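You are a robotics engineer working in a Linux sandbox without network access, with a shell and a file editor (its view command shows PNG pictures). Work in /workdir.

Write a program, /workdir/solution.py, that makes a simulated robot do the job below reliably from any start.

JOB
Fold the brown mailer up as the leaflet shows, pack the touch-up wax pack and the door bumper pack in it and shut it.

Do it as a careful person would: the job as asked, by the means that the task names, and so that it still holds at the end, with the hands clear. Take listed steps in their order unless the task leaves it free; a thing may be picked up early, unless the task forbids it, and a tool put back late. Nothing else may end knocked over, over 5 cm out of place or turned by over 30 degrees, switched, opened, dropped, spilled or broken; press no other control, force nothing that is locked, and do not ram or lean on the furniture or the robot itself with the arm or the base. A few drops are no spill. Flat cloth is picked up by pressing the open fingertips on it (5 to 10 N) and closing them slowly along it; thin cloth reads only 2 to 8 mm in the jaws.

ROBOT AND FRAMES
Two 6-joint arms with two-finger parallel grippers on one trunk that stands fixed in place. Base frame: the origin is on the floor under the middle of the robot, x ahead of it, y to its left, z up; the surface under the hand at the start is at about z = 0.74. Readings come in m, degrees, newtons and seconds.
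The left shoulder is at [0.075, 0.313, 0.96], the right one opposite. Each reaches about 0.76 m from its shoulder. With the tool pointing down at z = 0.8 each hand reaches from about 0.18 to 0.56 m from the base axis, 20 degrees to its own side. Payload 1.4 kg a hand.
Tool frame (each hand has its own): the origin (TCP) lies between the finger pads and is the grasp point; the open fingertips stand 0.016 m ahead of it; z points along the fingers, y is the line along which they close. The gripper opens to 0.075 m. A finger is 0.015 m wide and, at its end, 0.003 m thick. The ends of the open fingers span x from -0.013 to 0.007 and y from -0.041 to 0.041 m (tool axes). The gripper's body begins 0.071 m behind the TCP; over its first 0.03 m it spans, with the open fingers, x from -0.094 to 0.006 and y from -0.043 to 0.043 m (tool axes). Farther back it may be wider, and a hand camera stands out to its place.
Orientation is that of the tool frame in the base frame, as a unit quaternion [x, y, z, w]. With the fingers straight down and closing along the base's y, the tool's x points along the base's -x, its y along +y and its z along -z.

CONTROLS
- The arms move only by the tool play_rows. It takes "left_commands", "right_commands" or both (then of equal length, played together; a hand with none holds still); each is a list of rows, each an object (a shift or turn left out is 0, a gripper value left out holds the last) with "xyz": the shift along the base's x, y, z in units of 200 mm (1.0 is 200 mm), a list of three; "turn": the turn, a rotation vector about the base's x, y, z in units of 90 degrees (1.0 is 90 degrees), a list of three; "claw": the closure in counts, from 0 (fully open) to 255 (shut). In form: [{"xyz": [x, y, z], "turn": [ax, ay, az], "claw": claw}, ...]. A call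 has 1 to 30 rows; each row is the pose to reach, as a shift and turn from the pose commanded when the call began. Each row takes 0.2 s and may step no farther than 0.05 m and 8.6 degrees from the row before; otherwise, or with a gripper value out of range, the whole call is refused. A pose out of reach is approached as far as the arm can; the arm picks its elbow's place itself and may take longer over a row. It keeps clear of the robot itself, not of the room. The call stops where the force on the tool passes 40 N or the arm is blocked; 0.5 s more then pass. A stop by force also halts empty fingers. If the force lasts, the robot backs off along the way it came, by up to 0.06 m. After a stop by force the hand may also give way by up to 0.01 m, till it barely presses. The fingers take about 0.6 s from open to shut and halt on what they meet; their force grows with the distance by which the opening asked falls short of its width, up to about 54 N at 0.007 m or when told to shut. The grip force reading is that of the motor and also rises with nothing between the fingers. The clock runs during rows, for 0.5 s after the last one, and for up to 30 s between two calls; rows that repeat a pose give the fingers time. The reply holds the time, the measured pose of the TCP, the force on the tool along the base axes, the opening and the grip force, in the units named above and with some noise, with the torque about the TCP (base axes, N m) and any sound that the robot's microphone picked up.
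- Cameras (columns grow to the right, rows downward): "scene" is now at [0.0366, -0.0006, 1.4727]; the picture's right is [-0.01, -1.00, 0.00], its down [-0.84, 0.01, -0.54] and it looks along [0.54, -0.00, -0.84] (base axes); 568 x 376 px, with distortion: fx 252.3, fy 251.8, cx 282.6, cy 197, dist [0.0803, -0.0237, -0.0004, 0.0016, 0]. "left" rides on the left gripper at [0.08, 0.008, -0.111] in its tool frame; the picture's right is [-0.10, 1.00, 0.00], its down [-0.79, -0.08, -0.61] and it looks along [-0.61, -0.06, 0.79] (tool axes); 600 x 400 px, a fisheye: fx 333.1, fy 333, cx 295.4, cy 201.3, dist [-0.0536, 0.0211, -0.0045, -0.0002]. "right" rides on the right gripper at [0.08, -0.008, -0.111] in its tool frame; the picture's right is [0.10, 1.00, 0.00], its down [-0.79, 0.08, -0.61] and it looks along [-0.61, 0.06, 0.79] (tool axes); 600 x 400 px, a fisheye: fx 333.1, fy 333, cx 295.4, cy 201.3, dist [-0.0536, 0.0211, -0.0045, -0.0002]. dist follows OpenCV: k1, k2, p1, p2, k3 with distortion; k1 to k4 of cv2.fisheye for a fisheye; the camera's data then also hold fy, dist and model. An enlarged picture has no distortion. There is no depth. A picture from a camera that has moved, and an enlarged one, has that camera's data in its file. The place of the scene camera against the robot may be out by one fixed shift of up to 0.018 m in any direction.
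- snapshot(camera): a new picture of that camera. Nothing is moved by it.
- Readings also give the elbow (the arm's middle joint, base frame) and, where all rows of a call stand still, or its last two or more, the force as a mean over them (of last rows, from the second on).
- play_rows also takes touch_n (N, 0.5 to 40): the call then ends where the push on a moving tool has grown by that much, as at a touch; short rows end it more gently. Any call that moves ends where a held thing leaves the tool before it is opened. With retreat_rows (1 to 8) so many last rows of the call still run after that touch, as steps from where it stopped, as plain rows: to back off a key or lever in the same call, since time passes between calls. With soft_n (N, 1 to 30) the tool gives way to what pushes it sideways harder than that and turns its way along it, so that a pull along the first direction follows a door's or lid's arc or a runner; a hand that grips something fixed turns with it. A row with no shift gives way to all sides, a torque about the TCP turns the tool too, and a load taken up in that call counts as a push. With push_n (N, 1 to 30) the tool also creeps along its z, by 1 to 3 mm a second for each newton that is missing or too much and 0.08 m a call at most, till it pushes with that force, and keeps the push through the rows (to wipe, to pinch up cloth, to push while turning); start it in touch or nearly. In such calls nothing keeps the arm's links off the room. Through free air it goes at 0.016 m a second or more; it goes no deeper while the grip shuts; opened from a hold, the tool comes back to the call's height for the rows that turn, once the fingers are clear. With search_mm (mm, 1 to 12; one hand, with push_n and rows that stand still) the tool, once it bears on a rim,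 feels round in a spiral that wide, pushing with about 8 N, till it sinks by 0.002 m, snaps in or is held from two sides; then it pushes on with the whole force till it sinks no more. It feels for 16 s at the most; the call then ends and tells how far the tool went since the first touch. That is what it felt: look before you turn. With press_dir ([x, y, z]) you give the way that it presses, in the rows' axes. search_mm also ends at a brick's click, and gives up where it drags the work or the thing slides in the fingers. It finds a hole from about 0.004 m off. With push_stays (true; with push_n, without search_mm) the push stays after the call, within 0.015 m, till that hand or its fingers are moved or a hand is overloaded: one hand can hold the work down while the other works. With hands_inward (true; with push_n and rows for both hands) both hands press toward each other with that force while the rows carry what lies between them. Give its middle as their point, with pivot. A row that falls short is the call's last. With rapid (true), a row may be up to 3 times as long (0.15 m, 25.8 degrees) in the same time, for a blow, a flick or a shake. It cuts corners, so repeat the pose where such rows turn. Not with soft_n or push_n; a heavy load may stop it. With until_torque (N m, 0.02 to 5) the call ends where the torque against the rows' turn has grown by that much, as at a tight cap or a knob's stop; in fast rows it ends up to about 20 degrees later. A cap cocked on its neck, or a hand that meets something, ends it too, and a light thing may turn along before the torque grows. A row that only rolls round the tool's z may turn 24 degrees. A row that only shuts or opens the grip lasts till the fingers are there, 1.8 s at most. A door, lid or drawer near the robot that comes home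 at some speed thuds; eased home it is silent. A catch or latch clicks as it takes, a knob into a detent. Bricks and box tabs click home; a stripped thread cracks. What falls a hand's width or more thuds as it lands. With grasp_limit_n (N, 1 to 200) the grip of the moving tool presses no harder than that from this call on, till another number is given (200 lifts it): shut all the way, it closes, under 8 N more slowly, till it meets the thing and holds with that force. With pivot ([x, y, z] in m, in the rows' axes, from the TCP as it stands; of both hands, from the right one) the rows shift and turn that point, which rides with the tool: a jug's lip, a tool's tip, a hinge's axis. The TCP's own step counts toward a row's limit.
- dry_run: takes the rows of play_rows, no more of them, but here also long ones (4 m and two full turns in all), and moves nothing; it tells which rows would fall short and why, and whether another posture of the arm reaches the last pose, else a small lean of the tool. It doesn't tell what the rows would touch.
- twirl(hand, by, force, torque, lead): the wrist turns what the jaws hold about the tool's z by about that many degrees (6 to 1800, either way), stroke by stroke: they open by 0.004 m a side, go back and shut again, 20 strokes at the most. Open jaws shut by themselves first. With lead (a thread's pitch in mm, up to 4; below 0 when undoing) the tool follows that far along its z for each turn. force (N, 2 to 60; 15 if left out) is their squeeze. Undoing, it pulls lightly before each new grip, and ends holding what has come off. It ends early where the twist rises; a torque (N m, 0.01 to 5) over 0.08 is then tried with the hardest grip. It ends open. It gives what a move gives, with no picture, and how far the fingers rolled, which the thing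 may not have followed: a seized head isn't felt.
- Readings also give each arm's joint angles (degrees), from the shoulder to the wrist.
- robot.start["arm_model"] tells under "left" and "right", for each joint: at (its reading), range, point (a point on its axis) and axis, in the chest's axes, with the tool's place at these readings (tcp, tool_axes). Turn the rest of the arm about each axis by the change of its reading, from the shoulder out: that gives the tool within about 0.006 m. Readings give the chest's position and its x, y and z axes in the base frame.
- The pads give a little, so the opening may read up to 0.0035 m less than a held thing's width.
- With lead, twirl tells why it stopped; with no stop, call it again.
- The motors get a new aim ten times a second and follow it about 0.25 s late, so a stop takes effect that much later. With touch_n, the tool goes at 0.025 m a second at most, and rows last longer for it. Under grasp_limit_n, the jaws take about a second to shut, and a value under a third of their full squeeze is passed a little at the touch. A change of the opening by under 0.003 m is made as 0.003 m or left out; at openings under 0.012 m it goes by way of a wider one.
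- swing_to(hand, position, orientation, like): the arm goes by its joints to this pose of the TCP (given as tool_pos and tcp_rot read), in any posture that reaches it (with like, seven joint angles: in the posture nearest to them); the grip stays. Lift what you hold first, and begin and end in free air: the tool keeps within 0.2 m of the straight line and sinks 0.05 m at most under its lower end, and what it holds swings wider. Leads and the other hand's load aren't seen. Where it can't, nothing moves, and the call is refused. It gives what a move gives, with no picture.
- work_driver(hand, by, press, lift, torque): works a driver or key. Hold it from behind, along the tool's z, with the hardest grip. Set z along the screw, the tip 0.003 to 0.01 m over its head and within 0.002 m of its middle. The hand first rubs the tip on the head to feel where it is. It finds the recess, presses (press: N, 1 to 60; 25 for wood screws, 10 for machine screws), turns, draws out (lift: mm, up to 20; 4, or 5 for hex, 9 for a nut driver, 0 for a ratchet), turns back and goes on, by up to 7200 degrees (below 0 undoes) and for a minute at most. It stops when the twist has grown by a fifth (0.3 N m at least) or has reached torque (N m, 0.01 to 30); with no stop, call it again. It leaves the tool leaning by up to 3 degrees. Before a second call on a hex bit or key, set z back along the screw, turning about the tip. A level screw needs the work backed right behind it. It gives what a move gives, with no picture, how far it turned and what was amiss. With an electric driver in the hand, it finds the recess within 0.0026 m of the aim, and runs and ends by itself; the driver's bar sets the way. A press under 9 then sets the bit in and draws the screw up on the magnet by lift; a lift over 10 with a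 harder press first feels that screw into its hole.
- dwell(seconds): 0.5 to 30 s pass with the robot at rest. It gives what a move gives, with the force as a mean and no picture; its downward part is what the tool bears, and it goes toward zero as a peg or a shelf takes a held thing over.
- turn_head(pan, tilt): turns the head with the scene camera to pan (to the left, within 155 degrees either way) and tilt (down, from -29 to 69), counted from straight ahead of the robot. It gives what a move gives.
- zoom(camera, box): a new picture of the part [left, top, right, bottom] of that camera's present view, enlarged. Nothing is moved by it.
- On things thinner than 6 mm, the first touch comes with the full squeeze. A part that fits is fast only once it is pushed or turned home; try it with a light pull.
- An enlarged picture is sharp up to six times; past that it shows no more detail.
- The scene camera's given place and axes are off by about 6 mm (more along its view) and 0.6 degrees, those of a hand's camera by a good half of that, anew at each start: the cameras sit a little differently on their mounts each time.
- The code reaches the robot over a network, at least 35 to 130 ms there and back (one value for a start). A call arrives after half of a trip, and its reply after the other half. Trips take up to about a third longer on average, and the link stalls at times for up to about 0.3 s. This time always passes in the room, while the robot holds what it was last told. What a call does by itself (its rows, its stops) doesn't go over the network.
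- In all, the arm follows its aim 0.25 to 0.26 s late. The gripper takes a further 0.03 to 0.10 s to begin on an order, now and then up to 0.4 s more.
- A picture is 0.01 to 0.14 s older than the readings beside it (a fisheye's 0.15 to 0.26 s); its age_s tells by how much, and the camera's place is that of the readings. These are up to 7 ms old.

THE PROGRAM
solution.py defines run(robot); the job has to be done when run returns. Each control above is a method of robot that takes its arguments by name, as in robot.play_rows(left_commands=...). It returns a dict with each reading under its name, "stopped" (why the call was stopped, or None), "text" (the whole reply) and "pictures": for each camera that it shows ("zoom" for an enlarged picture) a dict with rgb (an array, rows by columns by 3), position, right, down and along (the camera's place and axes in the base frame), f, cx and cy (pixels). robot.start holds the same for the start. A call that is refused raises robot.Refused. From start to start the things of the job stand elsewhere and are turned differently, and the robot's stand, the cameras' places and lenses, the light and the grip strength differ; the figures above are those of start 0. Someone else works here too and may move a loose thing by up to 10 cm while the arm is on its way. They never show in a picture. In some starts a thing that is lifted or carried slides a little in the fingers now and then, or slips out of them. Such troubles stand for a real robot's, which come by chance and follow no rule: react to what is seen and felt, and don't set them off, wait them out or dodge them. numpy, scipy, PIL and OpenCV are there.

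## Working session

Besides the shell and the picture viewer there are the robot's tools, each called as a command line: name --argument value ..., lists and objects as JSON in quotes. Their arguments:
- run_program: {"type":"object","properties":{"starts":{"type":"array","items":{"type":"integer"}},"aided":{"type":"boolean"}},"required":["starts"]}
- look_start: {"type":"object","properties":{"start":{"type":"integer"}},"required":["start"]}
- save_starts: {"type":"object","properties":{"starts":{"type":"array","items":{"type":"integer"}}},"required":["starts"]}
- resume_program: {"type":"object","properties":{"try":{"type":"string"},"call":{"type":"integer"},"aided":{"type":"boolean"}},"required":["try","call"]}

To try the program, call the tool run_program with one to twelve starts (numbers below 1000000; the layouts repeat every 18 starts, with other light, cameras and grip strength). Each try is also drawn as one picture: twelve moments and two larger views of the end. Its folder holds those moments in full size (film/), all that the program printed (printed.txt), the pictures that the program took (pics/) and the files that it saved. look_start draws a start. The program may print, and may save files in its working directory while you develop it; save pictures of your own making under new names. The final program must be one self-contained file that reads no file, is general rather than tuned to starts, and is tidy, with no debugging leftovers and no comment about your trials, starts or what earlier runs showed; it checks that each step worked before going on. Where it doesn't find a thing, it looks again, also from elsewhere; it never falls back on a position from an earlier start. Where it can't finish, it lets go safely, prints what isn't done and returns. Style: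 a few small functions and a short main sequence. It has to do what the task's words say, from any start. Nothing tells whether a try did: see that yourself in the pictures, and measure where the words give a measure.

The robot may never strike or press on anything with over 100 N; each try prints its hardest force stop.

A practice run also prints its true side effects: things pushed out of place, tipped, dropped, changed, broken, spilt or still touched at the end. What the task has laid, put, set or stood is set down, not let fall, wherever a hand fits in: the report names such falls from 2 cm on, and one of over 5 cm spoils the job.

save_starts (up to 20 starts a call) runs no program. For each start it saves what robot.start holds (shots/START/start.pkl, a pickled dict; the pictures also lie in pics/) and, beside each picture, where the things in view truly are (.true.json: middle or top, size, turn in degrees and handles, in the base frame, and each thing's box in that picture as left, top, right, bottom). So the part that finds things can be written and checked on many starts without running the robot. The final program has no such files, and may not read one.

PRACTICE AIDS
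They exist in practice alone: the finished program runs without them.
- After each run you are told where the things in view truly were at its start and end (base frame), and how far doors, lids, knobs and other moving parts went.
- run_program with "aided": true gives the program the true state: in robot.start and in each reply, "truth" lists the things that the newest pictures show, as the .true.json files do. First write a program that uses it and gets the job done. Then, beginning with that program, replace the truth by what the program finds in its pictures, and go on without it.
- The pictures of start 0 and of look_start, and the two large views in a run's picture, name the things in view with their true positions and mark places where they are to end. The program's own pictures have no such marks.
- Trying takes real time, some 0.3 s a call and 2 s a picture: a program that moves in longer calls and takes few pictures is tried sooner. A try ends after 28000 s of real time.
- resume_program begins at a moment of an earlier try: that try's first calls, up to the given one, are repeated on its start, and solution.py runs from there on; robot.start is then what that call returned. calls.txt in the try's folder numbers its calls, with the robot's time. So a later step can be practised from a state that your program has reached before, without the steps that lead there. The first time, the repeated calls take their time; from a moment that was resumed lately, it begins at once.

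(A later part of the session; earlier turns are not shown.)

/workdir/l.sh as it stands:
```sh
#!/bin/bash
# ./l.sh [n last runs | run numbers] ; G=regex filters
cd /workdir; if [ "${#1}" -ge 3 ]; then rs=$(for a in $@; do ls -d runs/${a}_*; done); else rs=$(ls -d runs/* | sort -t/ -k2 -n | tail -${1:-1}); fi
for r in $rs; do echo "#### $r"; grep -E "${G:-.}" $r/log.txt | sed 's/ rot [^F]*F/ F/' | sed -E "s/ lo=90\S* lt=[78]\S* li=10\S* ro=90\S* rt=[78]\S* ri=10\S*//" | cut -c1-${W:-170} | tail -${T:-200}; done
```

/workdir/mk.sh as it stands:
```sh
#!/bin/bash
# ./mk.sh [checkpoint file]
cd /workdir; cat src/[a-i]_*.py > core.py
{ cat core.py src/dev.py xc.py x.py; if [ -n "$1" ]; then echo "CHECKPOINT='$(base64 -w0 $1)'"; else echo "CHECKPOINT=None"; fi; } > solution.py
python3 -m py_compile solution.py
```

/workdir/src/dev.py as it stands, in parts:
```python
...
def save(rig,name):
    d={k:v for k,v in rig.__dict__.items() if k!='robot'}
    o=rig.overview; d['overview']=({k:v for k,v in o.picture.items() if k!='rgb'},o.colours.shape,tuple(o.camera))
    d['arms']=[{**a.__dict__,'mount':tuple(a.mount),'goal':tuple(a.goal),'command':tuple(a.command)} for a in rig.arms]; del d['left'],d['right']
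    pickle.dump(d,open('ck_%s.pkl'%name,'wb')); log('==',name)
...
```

```bash
cd /workdir && cat src/g_pack.py src/h_shut.py src/i_main.py
```

```text
# ---------------------------------------------------------------- the packs

Pack = namedtuple("Pack", "name length width green")
Place = namedtuple("Place", "middle yaw")
PACKS = Pack("touch-up wax pack", 110, 45, True), Pack("door bumper pack", 85, 52, False)
PACK_HEIGHT = 18.0


def fit_pack(pack, cells, eye, level):
    """The place at which a pack lying on that level casts the outline of these cells, and the misfit."""
    ways = np.array([(cos(angle), sin(angle)) for angle in range(0, 360, 10)])
    extents, fits = (cells @ ways.T).max(0), []
    middle = np.array([*(cells.max(0) + cells.min(0)) / 2, TABLE + level + PACK_HEIGHT / 2])
    box = (np.mgrid[:2, :2, :2].reshape(3, 8).T - 0.5) * (pack.length, pack.width, PACK_HEIGHT)
    for yaw in range(0, 180, 2):
        rays = middle + box @ spin(0, 0, yaw).T - eye
        outline = (eye + rays * (middle[2] - eye[2]) / rays[:, 2:])[:, :2]
        shift, misfit = np.linalg.lstsq(ways, extents - (outline @ ways.T).max(0), rcond=None)[:2]
        fits.append((np.sqrt(misfit[0] / len(ways)), Place(middle + (*shift, 0), yaw)))
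    return min(fits, key=lambda fit: fit[0])


def pack_in(view, pack, level=0):
    """Where a picture shows the pack, known by its colour and size; None if it doesn't."""
    colours, shown = top_view(view, level + PACK_HEIGHT / 2)
    red, green, blue = np.moveaxis(colours, -1, 0)
    tinted = shown & (np.maximum(green, blue) - red > 0.2) & ((green > blue) == pack.green)
    count, blobs = cv2.connectedComponents(cv2.dilate(np.uint8(tinted), np.ones((5, 5))))
    patches = [np.argwhere(tinted & (blobs == blob)) * TABLE_CELL + TABLE_CORNER for blob in range(1, count)]
    fits = [fit_pack(pack, cells, view.camera.origin, level) for cells in patches if len(cells) > 60]
    log('  pack_in', pack.name, [(fit[0], fit[1].middle, fit[1].yaw) for fit in fits])
    return min((fit for fit in fits if fit[0] < 6), key=lambda fit: fit[0], default=(0, None))[1]


def hand_view(rig, arm):
    view = View(rig.call("snapshot", camera=arm.side)["pictures"][arm.side])
    tip, axes = arm.true_pose()
    view.camera = Camera(tip + axes @ arm.mount.origin, axes @ arm.mount.axes)
    return view


def find_pack(rig, pack):
    """Looks for a pack on either half of the table, then with the hands' cameras."""
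    for sign in 1, -1:
        place = pack_in(scene_view(rig, [(x, sign * y, TABLE) for x in (270, 700) for y in (-60, 540)], 0), pack)
        if place:
            return place
    for arm in rig.arms:
        for x in 330, 460:
            rig.move({arm: [Goal(np.array([x, arm.sign * 380, 900.0]), DOWN, jaws=OPEN)]})
            place = pack_in(hand_view(rig, arm), pack)
            if place:
                return place
        park(rig, arm)
    raise Trouble(f"the {pack.name} is not to be seen")


def grasp_axes(arm, place):
    """Tool axes that close across a pack, tilted along it no more than the reach asks for; and that tilt."""
    for tilt in range(0, 45, 5):
        for roll in sorted((-arm.sign * place.yaw + turns * 180 for turns in (-1, 0, 1)), key=lambda roll: abs(roll - 25))[:2]:
            axes = posture(arm, roll=roll)
            axes = axes @ spin(0, tilt * np.sign(axes[:, 0] @ (place.middle - arm.pivots[1])), 0)
            if arm.reaches(place.middle, axes):
                return axes, tilt
    raise Trouble("a pack lies out of reach")


def nearer_arm(rig, place):
    return rig.left if place.middle[1] > rig.shape["y"] else rig.right


def holds(arm, pack):
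    return arm.jaws == 0 and abs(arm.width - pack.width + 1) < 6


def pick_pack(rig, arm, pack, place):
    """Takes a pack across its width, after a close look; returns the tool's tilt."""
    for _ in range(4):
        axes, tilt = grasp_axes(arm, place)
        rig.move({arm: [Goal(place.middle - 75 * axes[:, 2], axes, jaws=OPEN)]})
        expected, place = place, pack_in(hand_view(rig, arm), pack)
        if not place:
            raise Trouble(f"the {pack.name} is no longer there")
        if np.linalg.norm(place.middle - expected.middle) < 25 and abs(sin(place.yaw - expected.yaw)) < 0.3:
            break
    axes, tilt = grasp_axes(arm, place)
    rig.move({arm: [Goal(place.middle + rise * UP, axes, -push * UP) for rise, push in ((30, 0), (0, 0), (-13, 3))]}, 8)
    show(rig, arm, 'table')
    rig.move({arm: [Goal(arm.goal.tip * (1, 1, 0) + (arm.true_pose()[0][2] + 6) * UP, axes)] * 3}, 8)
    rig.move({arm: [arm.goal._replace(jaws=0)] * 6}, grasp_limit_n=12); show(rig, arm, 'closed g%.0f' % arm.squeeze)
    carry_pack(rig, arm, pack, [arm.goal._replace(tip=arm.goal.tip + 16 * UP)], 10)
    return tilt


def carry_pack(rig, arm, pack, route, pace):
    rig.move({arm: route}, pace); show(rig, arm, 'carried g%.0f' % arm.squeeze)
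    if not holds(arm, pack):
        raise Trouble(f"the {pack.name} is not in the fingers")


def release_pack(rig, arm, pack):
    rig.move({arm: [arm.goal._replace(force=0 * UP, jaws=pack.width + 8)] * 4}, grasp_limit_n=200)


def lay_aside(rig, arm, pack):
    """Sets the pack in the hand down on a spot in easy reach and clear of the card."""
    def merit(spot):
        clearance = np.linalg.norm(card - spot, axis=1).min()
        return 100 * arm.reaches(spot, held.axes) + min(clearance, 90) - 0.2 * np.linalg.norm(spot[:2] - (420, arm.sign * 370))
    card, held = placed_marks(rig.shape, rig.overview.camera.origin).points, arm.goal
    spot = max((np.array([x, arm.sign * y, TABLE]) for x in (380, 420, 460) for y in (370, 410, 450)), key=merit)
    carry_pack(rig, arm, pack, [Goal(spot + (held.tip[2] - TABLE) * UP, held.axes)], 15)
    rig.move({arm: [Goal(spot + 12 * UP, held.axes), Goal(spot + 4 * UP, held.axes, -2 * UP)]}, 6)
    release_pack(rig, arm, pack)
    draw_back(rig, arm)


def put_in_box(rig, arm, pack, level):
    """Lowers the pack between the lid and the front wall onto that level."""
    def inside(u, v, height, pitch, press=0, jaws=None):
        return rig.goal((u, arm.sign * v, height), posture(arm, 0, pitch, 0, 90), -press * UP, jaws)
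    carry_pack(rig, arm, pack, [inside(-5, 260, 30, 16)], 20)
    carry_pack(rig, arm, pack, [inside(-5, 200, 100, 16), inside(-5, 8, 100, 16)], 20); peek(rig, 'over', (0, 0, 60), 170)
    rig.move({arm: [inside(0, 8, 62, 15), inside(6, 8, level + 28, 12), inside(9, 8, level + 12, 10), inside(9, 8, level + 9, 10, 2)]}, 6)
    show(rig, arm, 'down'); peek(rig, 'down', (0, 0, 60), 170)
    release_pack(rig, arm, pack); show(rig, arm, 'open')
    rig.move({arm: [inside(5, 8, level + 35, 12), inside(-3, 8, 100, 16)]}, 8)
    rig.move({arm: [inside(-10, 200, 150, 16)]})


def clear_pack(rig, pack, place):
    arm = nearer_arm(rig, place)
    pick_pack(rig, arm, pack, place)
    lay_aside(rig, arm, pack)


def stow_pack(rig, pack, level):
    """Puts a pack in the box, or, if it lies too far off for an upright grasp, nearer by."""
    place = find_pack(rig, pack)
    arm = nearer_arm(rig, place)
    if pick_pack(rig, arm, pack, place) > 10:
        lay_aside(rig, arm, pack)
    else:
        put_in_box(rig, arm, pack, level)


def lies_in_box(rig, pack, level):
    place = pack_in(shape_view(rig, [rig.shape], 0), pack, level)
    if not place:
        return False
    u, v, _ = (place.middle - on_table(rig.shape, 0 * UP)) @ spin(0, 0, rig.shape["yaw"])
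    log('  in box', u, v, place.yaw - rig.shape['yaw'])
    return abs(u - 8) < 16 and abs(v) < 24


# ---------------------------------------------------------------- shutting the box

def carry_box(rig, target):
    """Pinches the front wall and slides the box to the target x, y and yaw."""
    def grip(jaws=0):
        return rig.goal(on_flap(rig, "front wall", 90, 42, -22), posture(rig.right, 38, 0, 0, 90), jaws=jaws)
    start, route = rig.shape, []
    enter(rig, rig.right, grip(32))
    rig.move({rig.right: [grip()] * 6}, grasp_limit_n=30)
    for part in np.linspace(0, 1, 5):
        rig.shape = {**start, **{name: start[name] + part * (target[name] - start[name]) for name in target}}
        route.append(grip())
    rig.move({rig.right: route}, 8)
    let_go(rig, rig.right)


def tuck_grip(rig, arm, angle=0, press=0, jaws=0):
    """A goal with the fingers on either side of the tuck flap, bent to an angle."""
    axes = spin(0, -angle, 0) @ posture(arm, 42, 0, 0, 90)
    return rig.goal(on_flap(rig, "tuck flap", angle, 30, arm.sign * 24), axes, press * np.array([0.15 * sin(angle), 0, -1]), jaws)


def hold_tuck(rig, arm):
    enter(rig, arm, tuck_grip(rig, arm, jaws=45))
    rig.move({arm: [tuck_grip(rig, arm)] * 6}, grasp_limit_n=30)
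    rig.move({arm: [tuck_grip(rig, arm, 0, 7)]}, 8); show(rig, arm, 'tuck held')


def fold_wing(rig, arm):
    hold_tuck(rig, rig.other(arm))
    swing_flap(rig, arm, f"{arm.side} lid wing", 185, lambda _: posture(arm, 55, 0, 10, 110), 4)
    let_go(rig, rig.other(arm))


def fold_tuck(rig, arm):
    hold_tuck(rig, arm)
    rig.move({arm: [tuck_grip(rig, arm, angle, 6) for angle in np.linspace(13, 80, 6)]}, 8); show(rig, arm, 'twisted')
    rig.call("dwell", seconds=8); peek(rig, 'twisted', (30, 0, 120), 200)
    rig.move({arm: [tuck_grip(rig, arm, angle, press) for angle, press in ((62, 3), (48, 0))]}, 8)
    let_go(rig, arm)


def corner_goal(rig, point, toward, pitch, jaws, lid, along, across):
    """A goal that puts one open finger of the right hand at a point and pushes along the lid and across it."""
    axes = spin(0, -pitch, 0) @ posture(rig.right, 42 - pitch / 2, 0, 0, 90)
    force = spin(0, -lid, 0) @ (-across, 0, -along)
    return pad_goal(rig, point + spin(0, -pitch, 0) @ (0, 0, 3.5), axes, (toward, 0, 0), force, jaws)


def astride(rig, lid, tuck, along=0, across=0, gap=0):
    """A goal with one fingertip on the tuck flap and the other on the lid."""
    rig.shape["lid"] = lid
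    front, rear = on_flap(rig, "tuck flap", tuck, 37, 0, 2.5 + gap), on_flap(rig, "lid", lid, 74, 0, 2.5)
    pitch = max(6, np.degrees(np.arctan2(*(rear - front)[[2, 0]])) - 5)
    return corner_goal(rig, front, 1, pitch, min(64, np.linalg.norm(rear - front)), lid, along, across)


def on_lid(rig, lid, pitch, jaws, along, across):
    return corner_goal(rig, on_flap(rig, "lid", lid, 74, 0, 2.5), -1, pitch, jaws, lid, along, across)


def shut_lid(rig):
    """Takes the corner of lid and tuck flap between the fingers and steers it in, while the other hand backs the box."""
    def steer(goals, lead):
        rig.move({right: [goal._replace(tip=goal.tip + lead) for goal in goals],
                  left: [backing._replace(force=-0.5 * goal.force * (1, 1, 0)) for goal in goals]}, 12)
        show(rig, right, 'steer'); peek(rig, '', (0, 0, 90), 190)
        return np.clip(lead + 0.7 * (goals[-1].tip - right.true_pose()[0]), -15, 15)
    left, right = rig.arms
    lid, rest = rig.shape["lid"], rig.shape["tuck flap"]
    backing = rig.goal((63, 2, 46), posture(left, 58, 0, -26, 10))
    rig.move({left: [backing._replace(tip=backing.tip + (-20, 150, 90))]})
    rig.move({left: [backing._replace(tip=backing.tip + (9, 0, 0)), backing]}, 12)
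    enter(rig, right, astride(rig, lid, rest, gap=6), 50)
    stages = (max(lid, 20), rest + 3, 0.5, 0.4), (38, rest + 10, 1.2, 0.5), (46, rest + 22, 2.4, 0.2), (48, 92, 4.6, -0.2)
    lead = steer([astride(rig, *stage) for stage in stages], np.zeros(3))
    for stage in (50, 105, 5, 0.4), (53, 111, 5, 1), (59, 112, 5, 1.2), (65, 111, 5, 1.4), (71, 109, 4.5, 1.6):
        lead = steer([astride(rig, *stage)], lead)
    for stage in (74, 28, 48, 3, 2.4), (77, 14, 54, 0, 3), (84, 10, 56, 0, 3), (92, 10, 56, 0, 7):
        lead = 0.6 * lead
        steer([on_lid(rig, *stage)], lead)
    rig.call("dwell", seconds=10)
    rig.move({right: [Goal(right.true_pose()[0] + rise * UP, right.goal.axes) for rise in (3, 60)]}, 8)
    draw_back(rig, left)


# ---------------------------------------------------------------- the job

TRIES = 4


def back_off(rig):
    """Lets go of whatever the hands hold or press, setting a pack down first."""
    for arm in sorted(rig.arms, key=lambda arm: -arm.true_pose()[0][2]):
        for _ in range(3):
            with suppress(Trouble):
                for pack in PACKS:
                    if holds(arm, pack):
                        draw_back(rig, arm)
                        lay_aside(rig, arm, pack)
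                if arm.true_pose()[0][2] < TABLE + 200 or abs(arm.true_pose()[0][1]) < 300:
                    let_go(rig, arm)
                break


def attempt(rig, action, *arguments):
    """Runs an action, which may use the shape as it likes, and backs off if it fails."""
    before = dict(rig.shape)
    try:
        mark(rig, action, arguments)
        return action(rig, *arguments)
    except Trouble as trouble:
        print(f"{action.__name__}: {trouble}"); log('TROUBLE', trouble)
        back_off(rig)
    finally:
        rig.shape = before


def bring_to(rig, stand, slack=1):
    """Moves the mailer till it is near the x, y and yaw at which the next step is in reach."""
    target = dict(zip(("x", "y", "yaw"), stand))
    for _ in range(2 * TRIES):
        misses = np.array([target[name] - rig.shape[name] for name in target])
        if (abs(misses) < slack * np.array([12, 20, 6])).all():
            return
        attempt(rig, carry_box if rig.shape["front wall"] > 60 else slide, target)
        ways = [dict(zip(target, stand - short * misses)) for short in (0.1, 0.4, 1)]
        survey(rig, ways, slip=12)
    raise Trouble("the mailer won't be moved into reach")


def fold(rig, action, arms, stand, slack, creases, failures=()):
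    """Repeats an action till its creases are seen bent far enough. Each crease has its least and its usual angle."""
    for tries in range(TRIES + 1):
        if all(rig.shape[name] >= least for name, (least, _) in creases.items()):
            return
        if tries < TRIES:
            bring_to(rig, stand, slack)
            certain = attempt(rig, action, *arms)
            if certain:
                survey(rig, [certain])
            else:
                survey(rig, [{name: usual for name, (_, usual) in creases.items()}, *failures, {}], creases)
    raise Trouble(f"the {[*creases][0]} stays unfolded")


def clear_table(rig):
    """Moves the packs that lie where the side flaps will be."""
    for pack in PACKS:
        for _ in range(TRIES):
            place = find_pack(rig, pack)
            if abs(place.middle[1]) - (pack.length * abs(sin(place.yaw)) + pack.width * abs(cos(place.yaw))) / 2 > 265:
                break
            attempt(rig, clear_pack, pack, place)
            survey(rig)


def fold_box(rig):
    if not hasattr(rig, 'near'): rig.near = np.clip(placed_marks(rig.shape, rig.overview.camera.origin).points[:, 0].max() - 270, 295, 350), 0, 0
    near = rig.near
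    fold(rig, lift_lid, (), near, 1, {"back wall": (22, 37), "right lid wing": (-9, 30)}, [{"right lid wing": 20}])
    fold(rig, bend_back_wall, (), near, 1.5, {"back wall": (62, 79), "right lid wing": (-9, 30)})
    fold(rig, crack_front_wall, (), (402, 0, 0), 0.9, {"front wall": (17, 27), "back wall": (0, 77)})
    fold(rig, bend_front_wall, (), (412, 0, 0), 0.9, {"front wall": (68, 83)})
    for arm in rig.right, rig.left:
        ears = {f"{arm.side} front ear": (70, 90), f"{arm.side} back ear": (70, 85)}
        fold(rig, fold_ears, [arm], (408, 0, 0), 2, ears)
    for arm in rig.right, rig.left:
        outer, top, inner = side_panels(arm)
        fold(rig, raise_side, [arm], (408, 0, 0), 2, {outer: (32, 46), top: (-9, 8)}, [{top: 20}])
        fold(rig, roll_side, [arm], (408, 0, 0), 5, {inner: (95, 47), top: (-9, 54), outer: (0, 51)}, [{inner: 5, top: 45, outer: 51}])


def fill_box(rig):
    for layer, pack in enumerate(PACKS):
        if pack.name in rig.packed: continue
        level = CARD + layer * PACK_HEIGHT
        for _ in range(TRIES + 1):
            bring_to(rig, (388, 0, 0), 1.3)
            attempt(rig, stow_pack, pack, level)
            survey(rig)
            if lies_in_box(rig, pack, level):
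                rig.packed.append(pack.name)
                break
        else:
            raise Trouble(f"the {pack.name} is not in the box")


def shut_box(rig):
    if rig.shape['tuck flap'] < 35:
      for arm in rig.arms:
        fold(rig, fold_wing, [arm], (388, 0, 0), 1.3, {f"{arm.side} lid wing": (85, 90)})
    fold(rig, fold_tuck, [rig.right], (388, 0, 0), 1.3, {"tuck flap": (30, 46)})
    ajar = [{"lid": lid, "tuck flap": tuck} for lid, tuck in ((70, 103), (50, 64), (35, 64), (20, 64))]
    fold(rig, shut_lid, (), (380, 10, 14), 1, {"lid": (86, 91), "tuck flap": (0, 88)}, ajar)


def run(robot):
    rig = Rig(robot)
    try:
        calibrate(rig)
        clear_table(rig)
        fold_box(rig)
        fill_box(rig)
        shut_box(rig)
        print("The mailer is folded, packed and shut.")
    except (Trouble, robot.Refused) as trouble:
        print(f"The job is not done: {trouble}.")
        back_off(rig)
```

```bash
cd /workdir && cat src/dev.py xc.py x.py; cat t_d.py; cat fake.py; ls
```

```text
# ================================================================ DEV
import pickle, base64, traceback, time
SHORT={'front wall':'F','back wall':'B','left front ear':'lfe','right front ear':'rfe','left back ear':'lbe','right back ear':'rbe','left outer wall':'lo','left wall top':'lt','left inner wall':'li','right outer wall':'ro','right wall top':'rt','right inner wall':'ri','lid':'L','left lid wing':'lw','right lid wing':'rw','tuck flap':'T'}
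FINE=()
LOG=open('log.txt','w'); REC=[]; PICS=[]
def fmt(x,n=0):
    if isinstance(x,(np.ndarray,list,tuple)): return ' '.join(fmt(v,n) for v in x)
    if isinstance(x,(float,np.floating)): return '%.*f'%(n,x)
    return str(x)
def log(*a,n=1): print(*[fmt(x,n) for x in a],file=LOG,flush=True)
_call=Rig.call
def call(rig,name,**k):
    r=_call(rig,name,**k); rig.n=getattr(rig,'n',0)+1
    extra=[l for l in r['text'].split('\n') if l.strip() and not l.startswith(('left_','right_','time','chest','head','taken')) and 'joints allow' not in l and 'its own' not in l and 'stops so far' not in l]
    if r['stopped'] or extra: log(rig.n,name,r['stopped'],str(extra)[-260:])
    if r.get('truth') and r.get('pictures'): rig.truth={t['name']:t for t in r['truth']}
    if name in('play_rows','dwell'):
        rig.last={k:v for k,v in r.items() if k not in('text','truth','pictures')}
        REC.append(dict(n=rig.n,r=rig.last,arms={a.side:dict(q=a.joints,aim=a.aim,drift=a.drift,cmd=tuple(a.command)[:2],goal=tuple(a.goal)) for a in rig.arms if a.side+'_commands' in k}))
    return r
Rig.call=call
def true_shape(rig):
    T=getattr(rig,'truth',{}); m=T.get('brown mailer'); s={k:T['brown mailer '+k]['now'] for k in SHORT if 'brown mailer '+k in T}
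    if m: s.update(x=m['centre'][0]*1e3,y=m['centre'][1]*1e3,yaw=(m['yaw']+270)%360-180,tilt=m['tilt'],z=m['centre'][2]*1e3)
    def slope(*names):
        for n in names:
            t=T.get('brown mailer '+n)
            if t and m:
                a=np.array(t['axis'])*(1 if n.startswith('left') else -1)*(-1 if 'front' in n else 1); u=spin(0,0,s['yaw'])@(-1 if 'front' in n else 1,0,0)
                return float(np.degrees(np.arctan2(a[2],a@u)))
    for k,names in ('back wall',('left back ear','right back ear')),('front wall',('left front ear','right front ear')):
        if k not in s and slope(*names) is not None: s[k]=slope(*names)
    w=slope('left lid wing','right lid wing')
    if 'lid' not in s and w is not None and 'back wall' in s: s['lid']=(w-s['back wall']+90)%360-90
    return s
def tlog(rig,tag=''):
    s=true_shape(rig)
    log(rig.n,tag,'TRUE',[s.get(k,'?') for k in('x','y','yaw')],'tilt %s z %s'%(s['tilt'],s['z']) if s.get('tilt') or s.get('z',0)>742.5 else '',' '.join(('%s=%.1f' if v in FINE else '%s=%.0f')%(v,s[k]) for k,v in SHORT.items() if abs(s.get(k,0))>=1),n=0)
def peek(rig,tag='',at=(0,0,30),half=130):
    c=rig.goal(np.array(at,float),DOWN).tip
    v=scene_view(rig,[c+(0,half,0),c-(0,half,0)],0); tlog(rig,tag); PICS.append((rig.n,tag,dict(rig.shape),true_shape(rig),tuple(v.camera))); return v
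def show(rig,arm,tag=''):
    Y=spin(0,0,rig.shape['yaw']); t,R=arm.true_pose()
    log(rig.n,tag,arm.side[0],'tip',fmt(rig.place_of(arm),1),'err',fmt((t-arm.goal.tip)@Y,1),'rot',fmt(turn_between(arm.goal.axes,R)@Y,1),'F',fmt(np.array(rig.last[arm.side+'_force'])@Y),'w',fmt(arm.width,1))
def follow(rig):
    """take the mailer's pose from the truth, as a change since calibration"""
    s=true_shape(rig); a,b=rig.anchor; d=b['yaw']-a['yaw']; p=spin(0,0,d)@[s['x']-a['x'],s['y']-a['y'],0]
    rig.shape.update(x=b['x']+p[0],y=b['y']+p[1],yaw=s['yaw']+d)
def save(rig,name):
    d={k:v for k,v in rig.__dict__.items() if k!='robot'}
    o=rig.overview; d['overview']=({k:v for k,v in o.picture.items() if k!='rgb'},o.colours.shape,tuple(o.camera))
    d['arms']=[{**a.__dict__,'mount':tuple(a.mount),'goal':tuple(a.goal),'command':tuple(a.command)} for a in rig.arms]; del d['left'],d['right']
    pickle.dump(d,open('ck_%s.pkl'%name,'wb')); log('==',name)
def load(robot,blob):
    d=pickle.loads(base64.b64decode(blob)); rig=Rig.__new__(Rig); rig.clicks=0; rig.__dict__.update(d); rig.robot=robot; arms=[]
    for s in d['arms']:
        a=Arm.__new__(Arm); a.__dict__.update(s); a.goal=Goal(*s['goal']); a.jaws=s.get('jaws',30); a.command=Goal(*s['command']); a.mount=Camera(*s.get('mount',(0,0))); arms.append(a)
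    rig.arms=rig.left,rig.right=tuple(arms); p,sh,cam=d['overview']
    rig.overview=View({**p,'rgb':np.zeros(sh,np.uint8)}); rig.overview.camera=Camera(*cam); return rig
def run(robot):
    rig=load(robot,CHECKPOINT) if CHECKPOINT else Rig(robot)
    try: experiment(rig)
    except Exception: log(traceback.format_exc()[-700:])
    pickle.dump((REC,PICS),open('rec.pkl','wb'))
_survey=survey
def diffs(rig):
    s=true_shape(rig); out=''
    if 'x' in s and hasattr(rig,'anchor'):
        keep=dict(rig.shape); follow(rig); t=rig.shape; rig.shape=keep
        out='d(%+.0f %+.0f %+.1f)'%tuple(keep[k]-t[k] for k in('x','y','yaw'))+(' tilt%s'%s['tilt'] if s['tilt']>1 else '')
    for k,v in SHORT.items():
        a,b=rig.shape[k],s.get(k)
        if abs(a)>=1 or abs(b or 0)>=1: out+=' %s=%.0f'%(v,a)+('' if b is None else '/%.0f'%b if abs(a-b)>3 else '.')
    return '%.0f %.0f %.0f '%tuple(rig.shape[k] for k in('x','y','yaw'))+out
_shape_view=shape_view
def shape_view(rig,*a):
    rig.lastview=_shape_view(rig,*a); return rig.lastview
def survey(rig,outcomes=({},),worked=(),slip=7):
    before=dict(rig.shape); t=time.process_time()
    try: _survey(rig,outcomes,worked,slip)
    finally:
        v=rig.__dict__.pop('lastview',rig.overview)
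        log(rig.n,'SV',diffs(rig),'ag',fmt(rig.__dict__.pop('agree',[]),2))
        pickle.dump(dict(picture=v.picture,camera=tuple(v.camera),before=before,shape=dict(rig.shape),outcomes=outcomes,worked=list(worked),slip=slip,truth=true_shape(rig)),open('sv_%03d.pkl'%rig.n,'wb'))
def mark(rig,action,arguments):
    name=action.__name__+''.join('_'+(a.side[0] if isinstance(a,Arm) else a.name[0]) for a in arguments if isinstance(a,(Arm,Pack)))
    if action.__name__==STOP: raise SystemExit
    rig.__dict__.pop('lastview',0); save(rig,'%03d_%s'%(rig.n,name))
if_peek=peek
def peek(*a,**k):
    if PEEK: return if_peek(*a,**k)
def whole(rig):
    try:
        if not hasattr(rig,'anchor'):
            calibrate(rig); rig.anchor=(true_shape(rig),dict(rig.shape)); rig.packed=[]; tlog(rig,'cal')
        if not hasattr(rig,'near'): clear_table(rig)
        fold_box(rig); fill_box(rig); shut_box(rig); log('DONE')
    except Trouble as t:
        log('GAVE UP',t); back_off(rig)
    except SystemExit: log('STOPPED')
STOP='stow_pack'; PEEK=True
experiment=whole
import os; os.environ['OMP_NUM_THREADS']=os.environ['OPENBLAS_NUM_THREADS']='1'
from fake import *
from multiprocessing import Pool
import itertools
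B=dict(back_wall=78); F=dict(B,front_wall=80); E=dict(F,left_front_ear=90,right_front_ear=90,left_back_ear=85,right_back_ear=85); X=dict(E,front_wall=88,back_wall=88)
S={'lift':(lift_lid,(),{}),'back':(bend_back_wall,(),dict(back_wall=40)),'crack':(crack_front_wall,(),B),'front':(bend_front_wall,(),dict(B,front_wall=27)),'earsl':(fold_ears,('left',),F),'earsr':(fold_ears,('right',),F),
'raiser':(raise_side,('right',),E),'raisel':(raise_side,('left',),X),'rollr':(roll_side,('right',),dict(E,right_outer_wall=46)),'rolll':(roll_side,('left',),dict(X,left_outer_wall=46)),
'wingl':(fold_wing,('left',),X),'wingr':(fold_wing,('right',),X),'tuck':(fold_tuck,('right',),X),'shut':(shut_lid,(),dict(X,tuck_flap=46))}
def one(a):
    n,x,y,yaw=a; f,args,sh=S[n]; r=Fake(**{**dict(x=x,y=y,yaw=yaw),**{k.replace('_',' '):v for k,v in sh.items()}}); park(r)
    f(r,*[getattr(r,a) for a in args]); park(r)
    if not r.seen: return '.'
    k=min(r.seen,key=r.seen.get); return '%s%s%.0f'%(k[1],k[2][:2],max(-99,r.seen[k]))
if __name__=='__main__':
  for n in sys.argv[3:]:
    xs,yaws=eval(sys.argv[1]),eval(sys.argv[2])
    with Pool(2) as p: out=p.map(one,[(n,x,0,yaw) for x in xs for yaw in yaws])
    print(n,'yaws',yaws,' | '.join('%d: '%x+' '.join(out[i*len(yaws):(i+1)*len(yaws)]) for i,x in enumerate(xs)))
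"""runs the steps on a kinematic stand-in and reports joint, stand and lead margins"""
import core, pickle, traceback, sys
from core import *
for n in 'show','log','peek','hpeek': setattr(core,n,lambda *a,**k:None)
ck=pickle.load(open('runs/034_start11/ck_cal.pkl','rb'))
class Fake(Rig):
    def __init__(s,**shape):
        s.arms=[]
        for st in ck['arms']:
            A=Arm.__new__(Arm); A.__dict__.update(st); A.goal=Goal(*st['goal']); A.command=Goal(*st['command']); A.offsets=np.zeros(6); s.arms.append(A)
        s.arms=s.left,s.right=tuple(s.arms); s.shape={**dict.fromkeys(PANELS,0),**shape}; s.clicks=0; s.seen={}
    def call(s,name,**k): return dict(stopped=None,text='')
    def move(s,routes,pace=30,**o):
        paths=in_step({a:[a.goal,*r] for a,r in routes.items()},pace,min(5.5,pace/2))
        where='/'.join('%s:%d'%(f.name,f.lineno) for f in traceback.extract_stack()[:-1] if 'core' in f.filename)
        for a,p in paths.items():
            for g in p:
                c=a.lead(g); q=a.aim+a.torques(a.aim,g.force)[1]/STIFFNESS; a.joints=a.aim; a.width=g.jaws or 0; a.squeeze=0
                m=np.minimum(q-a.limits[:,0],a.limits[:,1]-q); m[2]=a.aim[2]-35; cam=c.tip+c.axes@(95,0,-131)
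                bad={'j%d'%(m.argmin()+1):m.min()-6,'miss':1-np.linalg.norm(a.true_pose()[0]-g.tip),'lead':125-np.linalg.norm(c.tip-g.tip)}
                if 770<cam[2]<880: bad['stand']=cam[0]-175
                for k,v in bad.items():
                    if v<0: key=(where,a.side[0],k); s.seen[key]=min(s.seen.get(key,0),v)
        return dict(stopped=None,text='')
def test(f,*args,xs=(375,),yaws=(0,),**shape):
    for x in xs:
      for yaw in yaws:
        r=Fake(**{**dict(x=x,y=0,yaw=yaw),**{k.replace('_',' '):v for k,v in shape.items()}}); park(r)
        f(r,*[getattr(r,a) if a in('left','right') else a for a in args]); park(r)
        print(f.__name__,args,x,yaw,'; '.join('%s %s %s %.0f'%(*k,v) for k,v in r.seen.items()) or 'ok')
__pycache__
chk.py
core.py
d1.py
d2.py
d3.py
d4.py
e.py
fake.py
fitj.py
forces.py
l.sh
lib.py
log.txt
mk.sh
old
ov.py
pics
runs
shots
solution.py
src
start0
sv.py
t.py
t1.py
t10.py
t2.py
t3.py
t4.py
t5.py
t6.py
t7.py
t8.py
t9.py
t_a.py
t_b.py
t_c.py
t_d.py
t_m.py
t_p.py
t_q.py
t_r.py
t_s.py
tmp
tools.py
v.py
vis.py
x.py
xc.py
```

```bash
cd /workdir && ./mk.sh && time python3 t_d.py "[378,390,402,414,426]" "[-10,-5,0,5,10,15]" crack front earsl earsr raiser raisel rollr rolll
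```

```text
crack yaws [-10, -5, 0, 5, 10, 15] 378: lj4-99 lj4-12 lj4-0 . . . | 390: lj4-99 lj4-18 lj4-3 . . . | 402: lj4-99 lmi-67 lj4-7 . . . | 414: lj4-99 lj4-99 lj4-11 . . . | 426: lj4-99 lj4-99 lmi-29 lj4-1 . .
front yaws [-10, -5, 0, 5, 10, 15] 378: . . . . . . | 390: . . . . . . | 402: . . . . . . | 414: . . . . . . | 426: . . . . . .
earsl yaws [-10, -5, 0, 5, 10, 15] 378: . . . . . . | 390: . . . . . . | 402: lj3-14 . . . . . | 414: lmi-86 . . . . . | 426: lj4-99 lj3-2 . . . rj4-3
earsr yaws [-10, -5, 0, 5, 10, 15] 378: . . . . . rmi-56 | 390: . . . . . rj4-99 | 402: . . . . rj3-14 rj4-99 | 414: . . . . rmi-89 rj4-99 | 426: . . . rj3-2 rj4-99 rj4-99
raiser yaws [-10, -5, 0, 5, 10, 15] 378: . . . . . . | 390: . . . . . . | 402: . . . . . . | 414: . . . . . . | 426: . . . . . .
raisel yaws [-10, -5, 0, 5, 10, 15] 378: . . . . . . | 390: . . . . . . | 402: . . . . . . | 414: . . . . . . | 426: . . . . . .
rollr yaws [-10, -5, 0, 5, 10, 15] 378: rst-16 . . lj6-6 lj6-14 lj6-22 | 390: rst-0 . . lj6-6 lj6-13 lj6-21 | 402: . . . lj6-5 lj6-13 lj6-20 | 414: . . . lj6-5 lj6-12 lj6-19 | 426: . . . lj6-4 lj6-11 lj6-19
rolll yaws [-10, -5, 0, 5, 10, 15] 378: . . . . lst-16 lst-35 | 390: . . . . lst-0 lst-23 | 402: . . . . . lst-6 | 414: . . . . . . | 426: . . . . . .
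real	0m50.606s
user	1m34.008s
sys	0m0.291s
```

```bash
cd /workdir && ls runs | tail -20; G='pack_in|TROUBLE|GAVE|==' T=30 W=200 ./l.sh 080 | grep -v "==.*\(lift\|bend\|slide\|crack\|fold\|raise\|roll\)" ; ls runs/080_start8/pics | head -80 | tr '\n' ' '; cat t_p.py | head -40
```

```text
069_start11
070_start11
071_start11
072_start11
073_start11
074_start11
075_start11
076_start11
077_start11
078_start11
079_start0
079_start1
079_start5
079_start9
080_start0
080_start1
080_start8
080_start9
081_start0
082_start0
#### runs/080_start0
  pack_in touch-up wax pack 3.8 483.0 357.2 749.0 70
  pack_in door bumper pack 
  pack_in door bumper pack 2.6 506.4 -319.5 749.0 108
TROUBLE a move was cut short (stopped in row 2 (right hand): the force on the tool passed its limit at 75 N (the readings are from after the stop); the commanded pose is now the measured one)
#### runs/080_start1
  pack_in touch-up wax pack 3.6 466.5 249.4 749.0 40
== 050_clear_pack_t
  pack_in touch-up wax pack 3.6 464.6 247.6 749.0 40
TROUBLE the touch-up wax pack is not in the fingers
  pack_in touch-up wax pack 12.8 367.2 555.5 749.0 8
  pack_in touch-up wax pack 
  pack_in touch-up wax pack 17.6 296.1 419.8 749.0 0
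  pack_in touch-up wax pack 
  pack_in touch-up wax pack 
  pack_in touch-up wax pack 
GAVE UP the touch-up wax pack is not to be seen
#### runs/080_start8
  pack_in touch-up wax pack 6.1 567.0 254.0 749.0 114
  pack_in touch-up wax pack 
  pack_in touch-up wax pack 37.0 540.3 293.4 749.0 30
  pack_in touch-up wax pack 11.6 552.6 254.5 749.0 100
  pack_in touch-up wax pack 42.0 542.5 211.2 749.0 120
  pack_in touch-up wax pack 
GAVE UP the touch-up wax pack is not to be seen
#### runs/080_start9
  pack_in touch-up wax pack 8.3 344.5 389.0 749.0 162
  pack_in touch-up wax pack 
  pack_in touch-up wax pack 3.4 353.6 391.5 749.0 168
  pack_in door bumper pack 
  pack_in door bumper pack 2.5 360.5 -272.7 749.0 46
== 057_clear_pack_d
  pack_in door bumper pack 2.9 363.8 -272.3 749.0 46
  pack_in door bumper pack 
  pack_in door bumper pack 2.8 414.4 -371.2 749.0 48
TROUBLE a move was cut short (stopped in row 11 (right hand): the arm was blocked (hand on something outside); the commanded pose is now the measured one)
GAVE UP the right front ear stays unfolded
000_left.json 000_left.png 000_right.json 000_right.png 000_scene.json 000_scene.png 003_scene.json 003_scene.png 004_zoom.json 004_zoom.png 005_zoom.json 005_zoom.png 007_left.json 007_left.png 010_left.json 010_left.png 012_left.json 012_left.png 014_left.json 014_left.png 017_left.json 017_left.png 019_left.json 019_left.png 021_left.json 021_left.png 024_left.json 024_left.png 026_left.json 026_left.png 029_left.json 029_left.png 033_right.json 033_right.png 035_right.json 035_right.png 037_right.json 037_right.png 040_right.json 040_right.png 042_right.json 042_right.png 044_right.json 044_right.png 047_right.json 047_right.png 049_right.json 049_right.png 052_right.json 052_right.png 054_right.json 054_right.png 059_zoom.json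 059_zoom.png 060_zoom.json 060_zoom.png 061_zoom.json 061_zoom.png 063_left.json 063_left.png 065_left.json 065_left.png 069_right.json 069_right.png 071_right.json 071_right.png from chk import *
box=dict(F=89,B=89,lo=90,lt=80,li=100,ro=90,rt=80,ri=100,lfe=90,rfe=90,lbe=90,rbe=90,rw=90,T=68)
for P in (55,0,10,110),(62,0,15,120),(62,0,20,135),(68,0,15,120),(68,0,20,135):
  for along in 168,178:
    print(P,along,[ '%d %s'%clear(L_,flap('left lid wing',w,42,along,4,**box),posture(L_,*P),0,x=420,skip=('lw',),lw=max(0,w),**box) for w in (-20,40,90,120,150,160)])
```

```bash
cd /workdir && python3 - <<'E'
from PIL import Image
ims=[Image.open(f).convert('RGB') for f in ['runs/080_start8/pics/060_zoom.png','runs/080_start8/pics/063_left.png','runs/080_start8/pics/065_left.png','runs/080_start8/pics/061_zoom.png']]
print([i.size for i in ims])
W=700
ims=[i.resize((W,int(i.height*W/i.width))) for i in ims]
H=max(i.height for i in ims)
s=Image.new('RGB',(2*W,2*H))
for k,i in enumerate(ims): s.paste(i,(k%2*W,k//2*H))
s.save('tmp/a.png')
E
```

```text
[(568, 377), (600, 400), (600, 400), (568, 377)]
```

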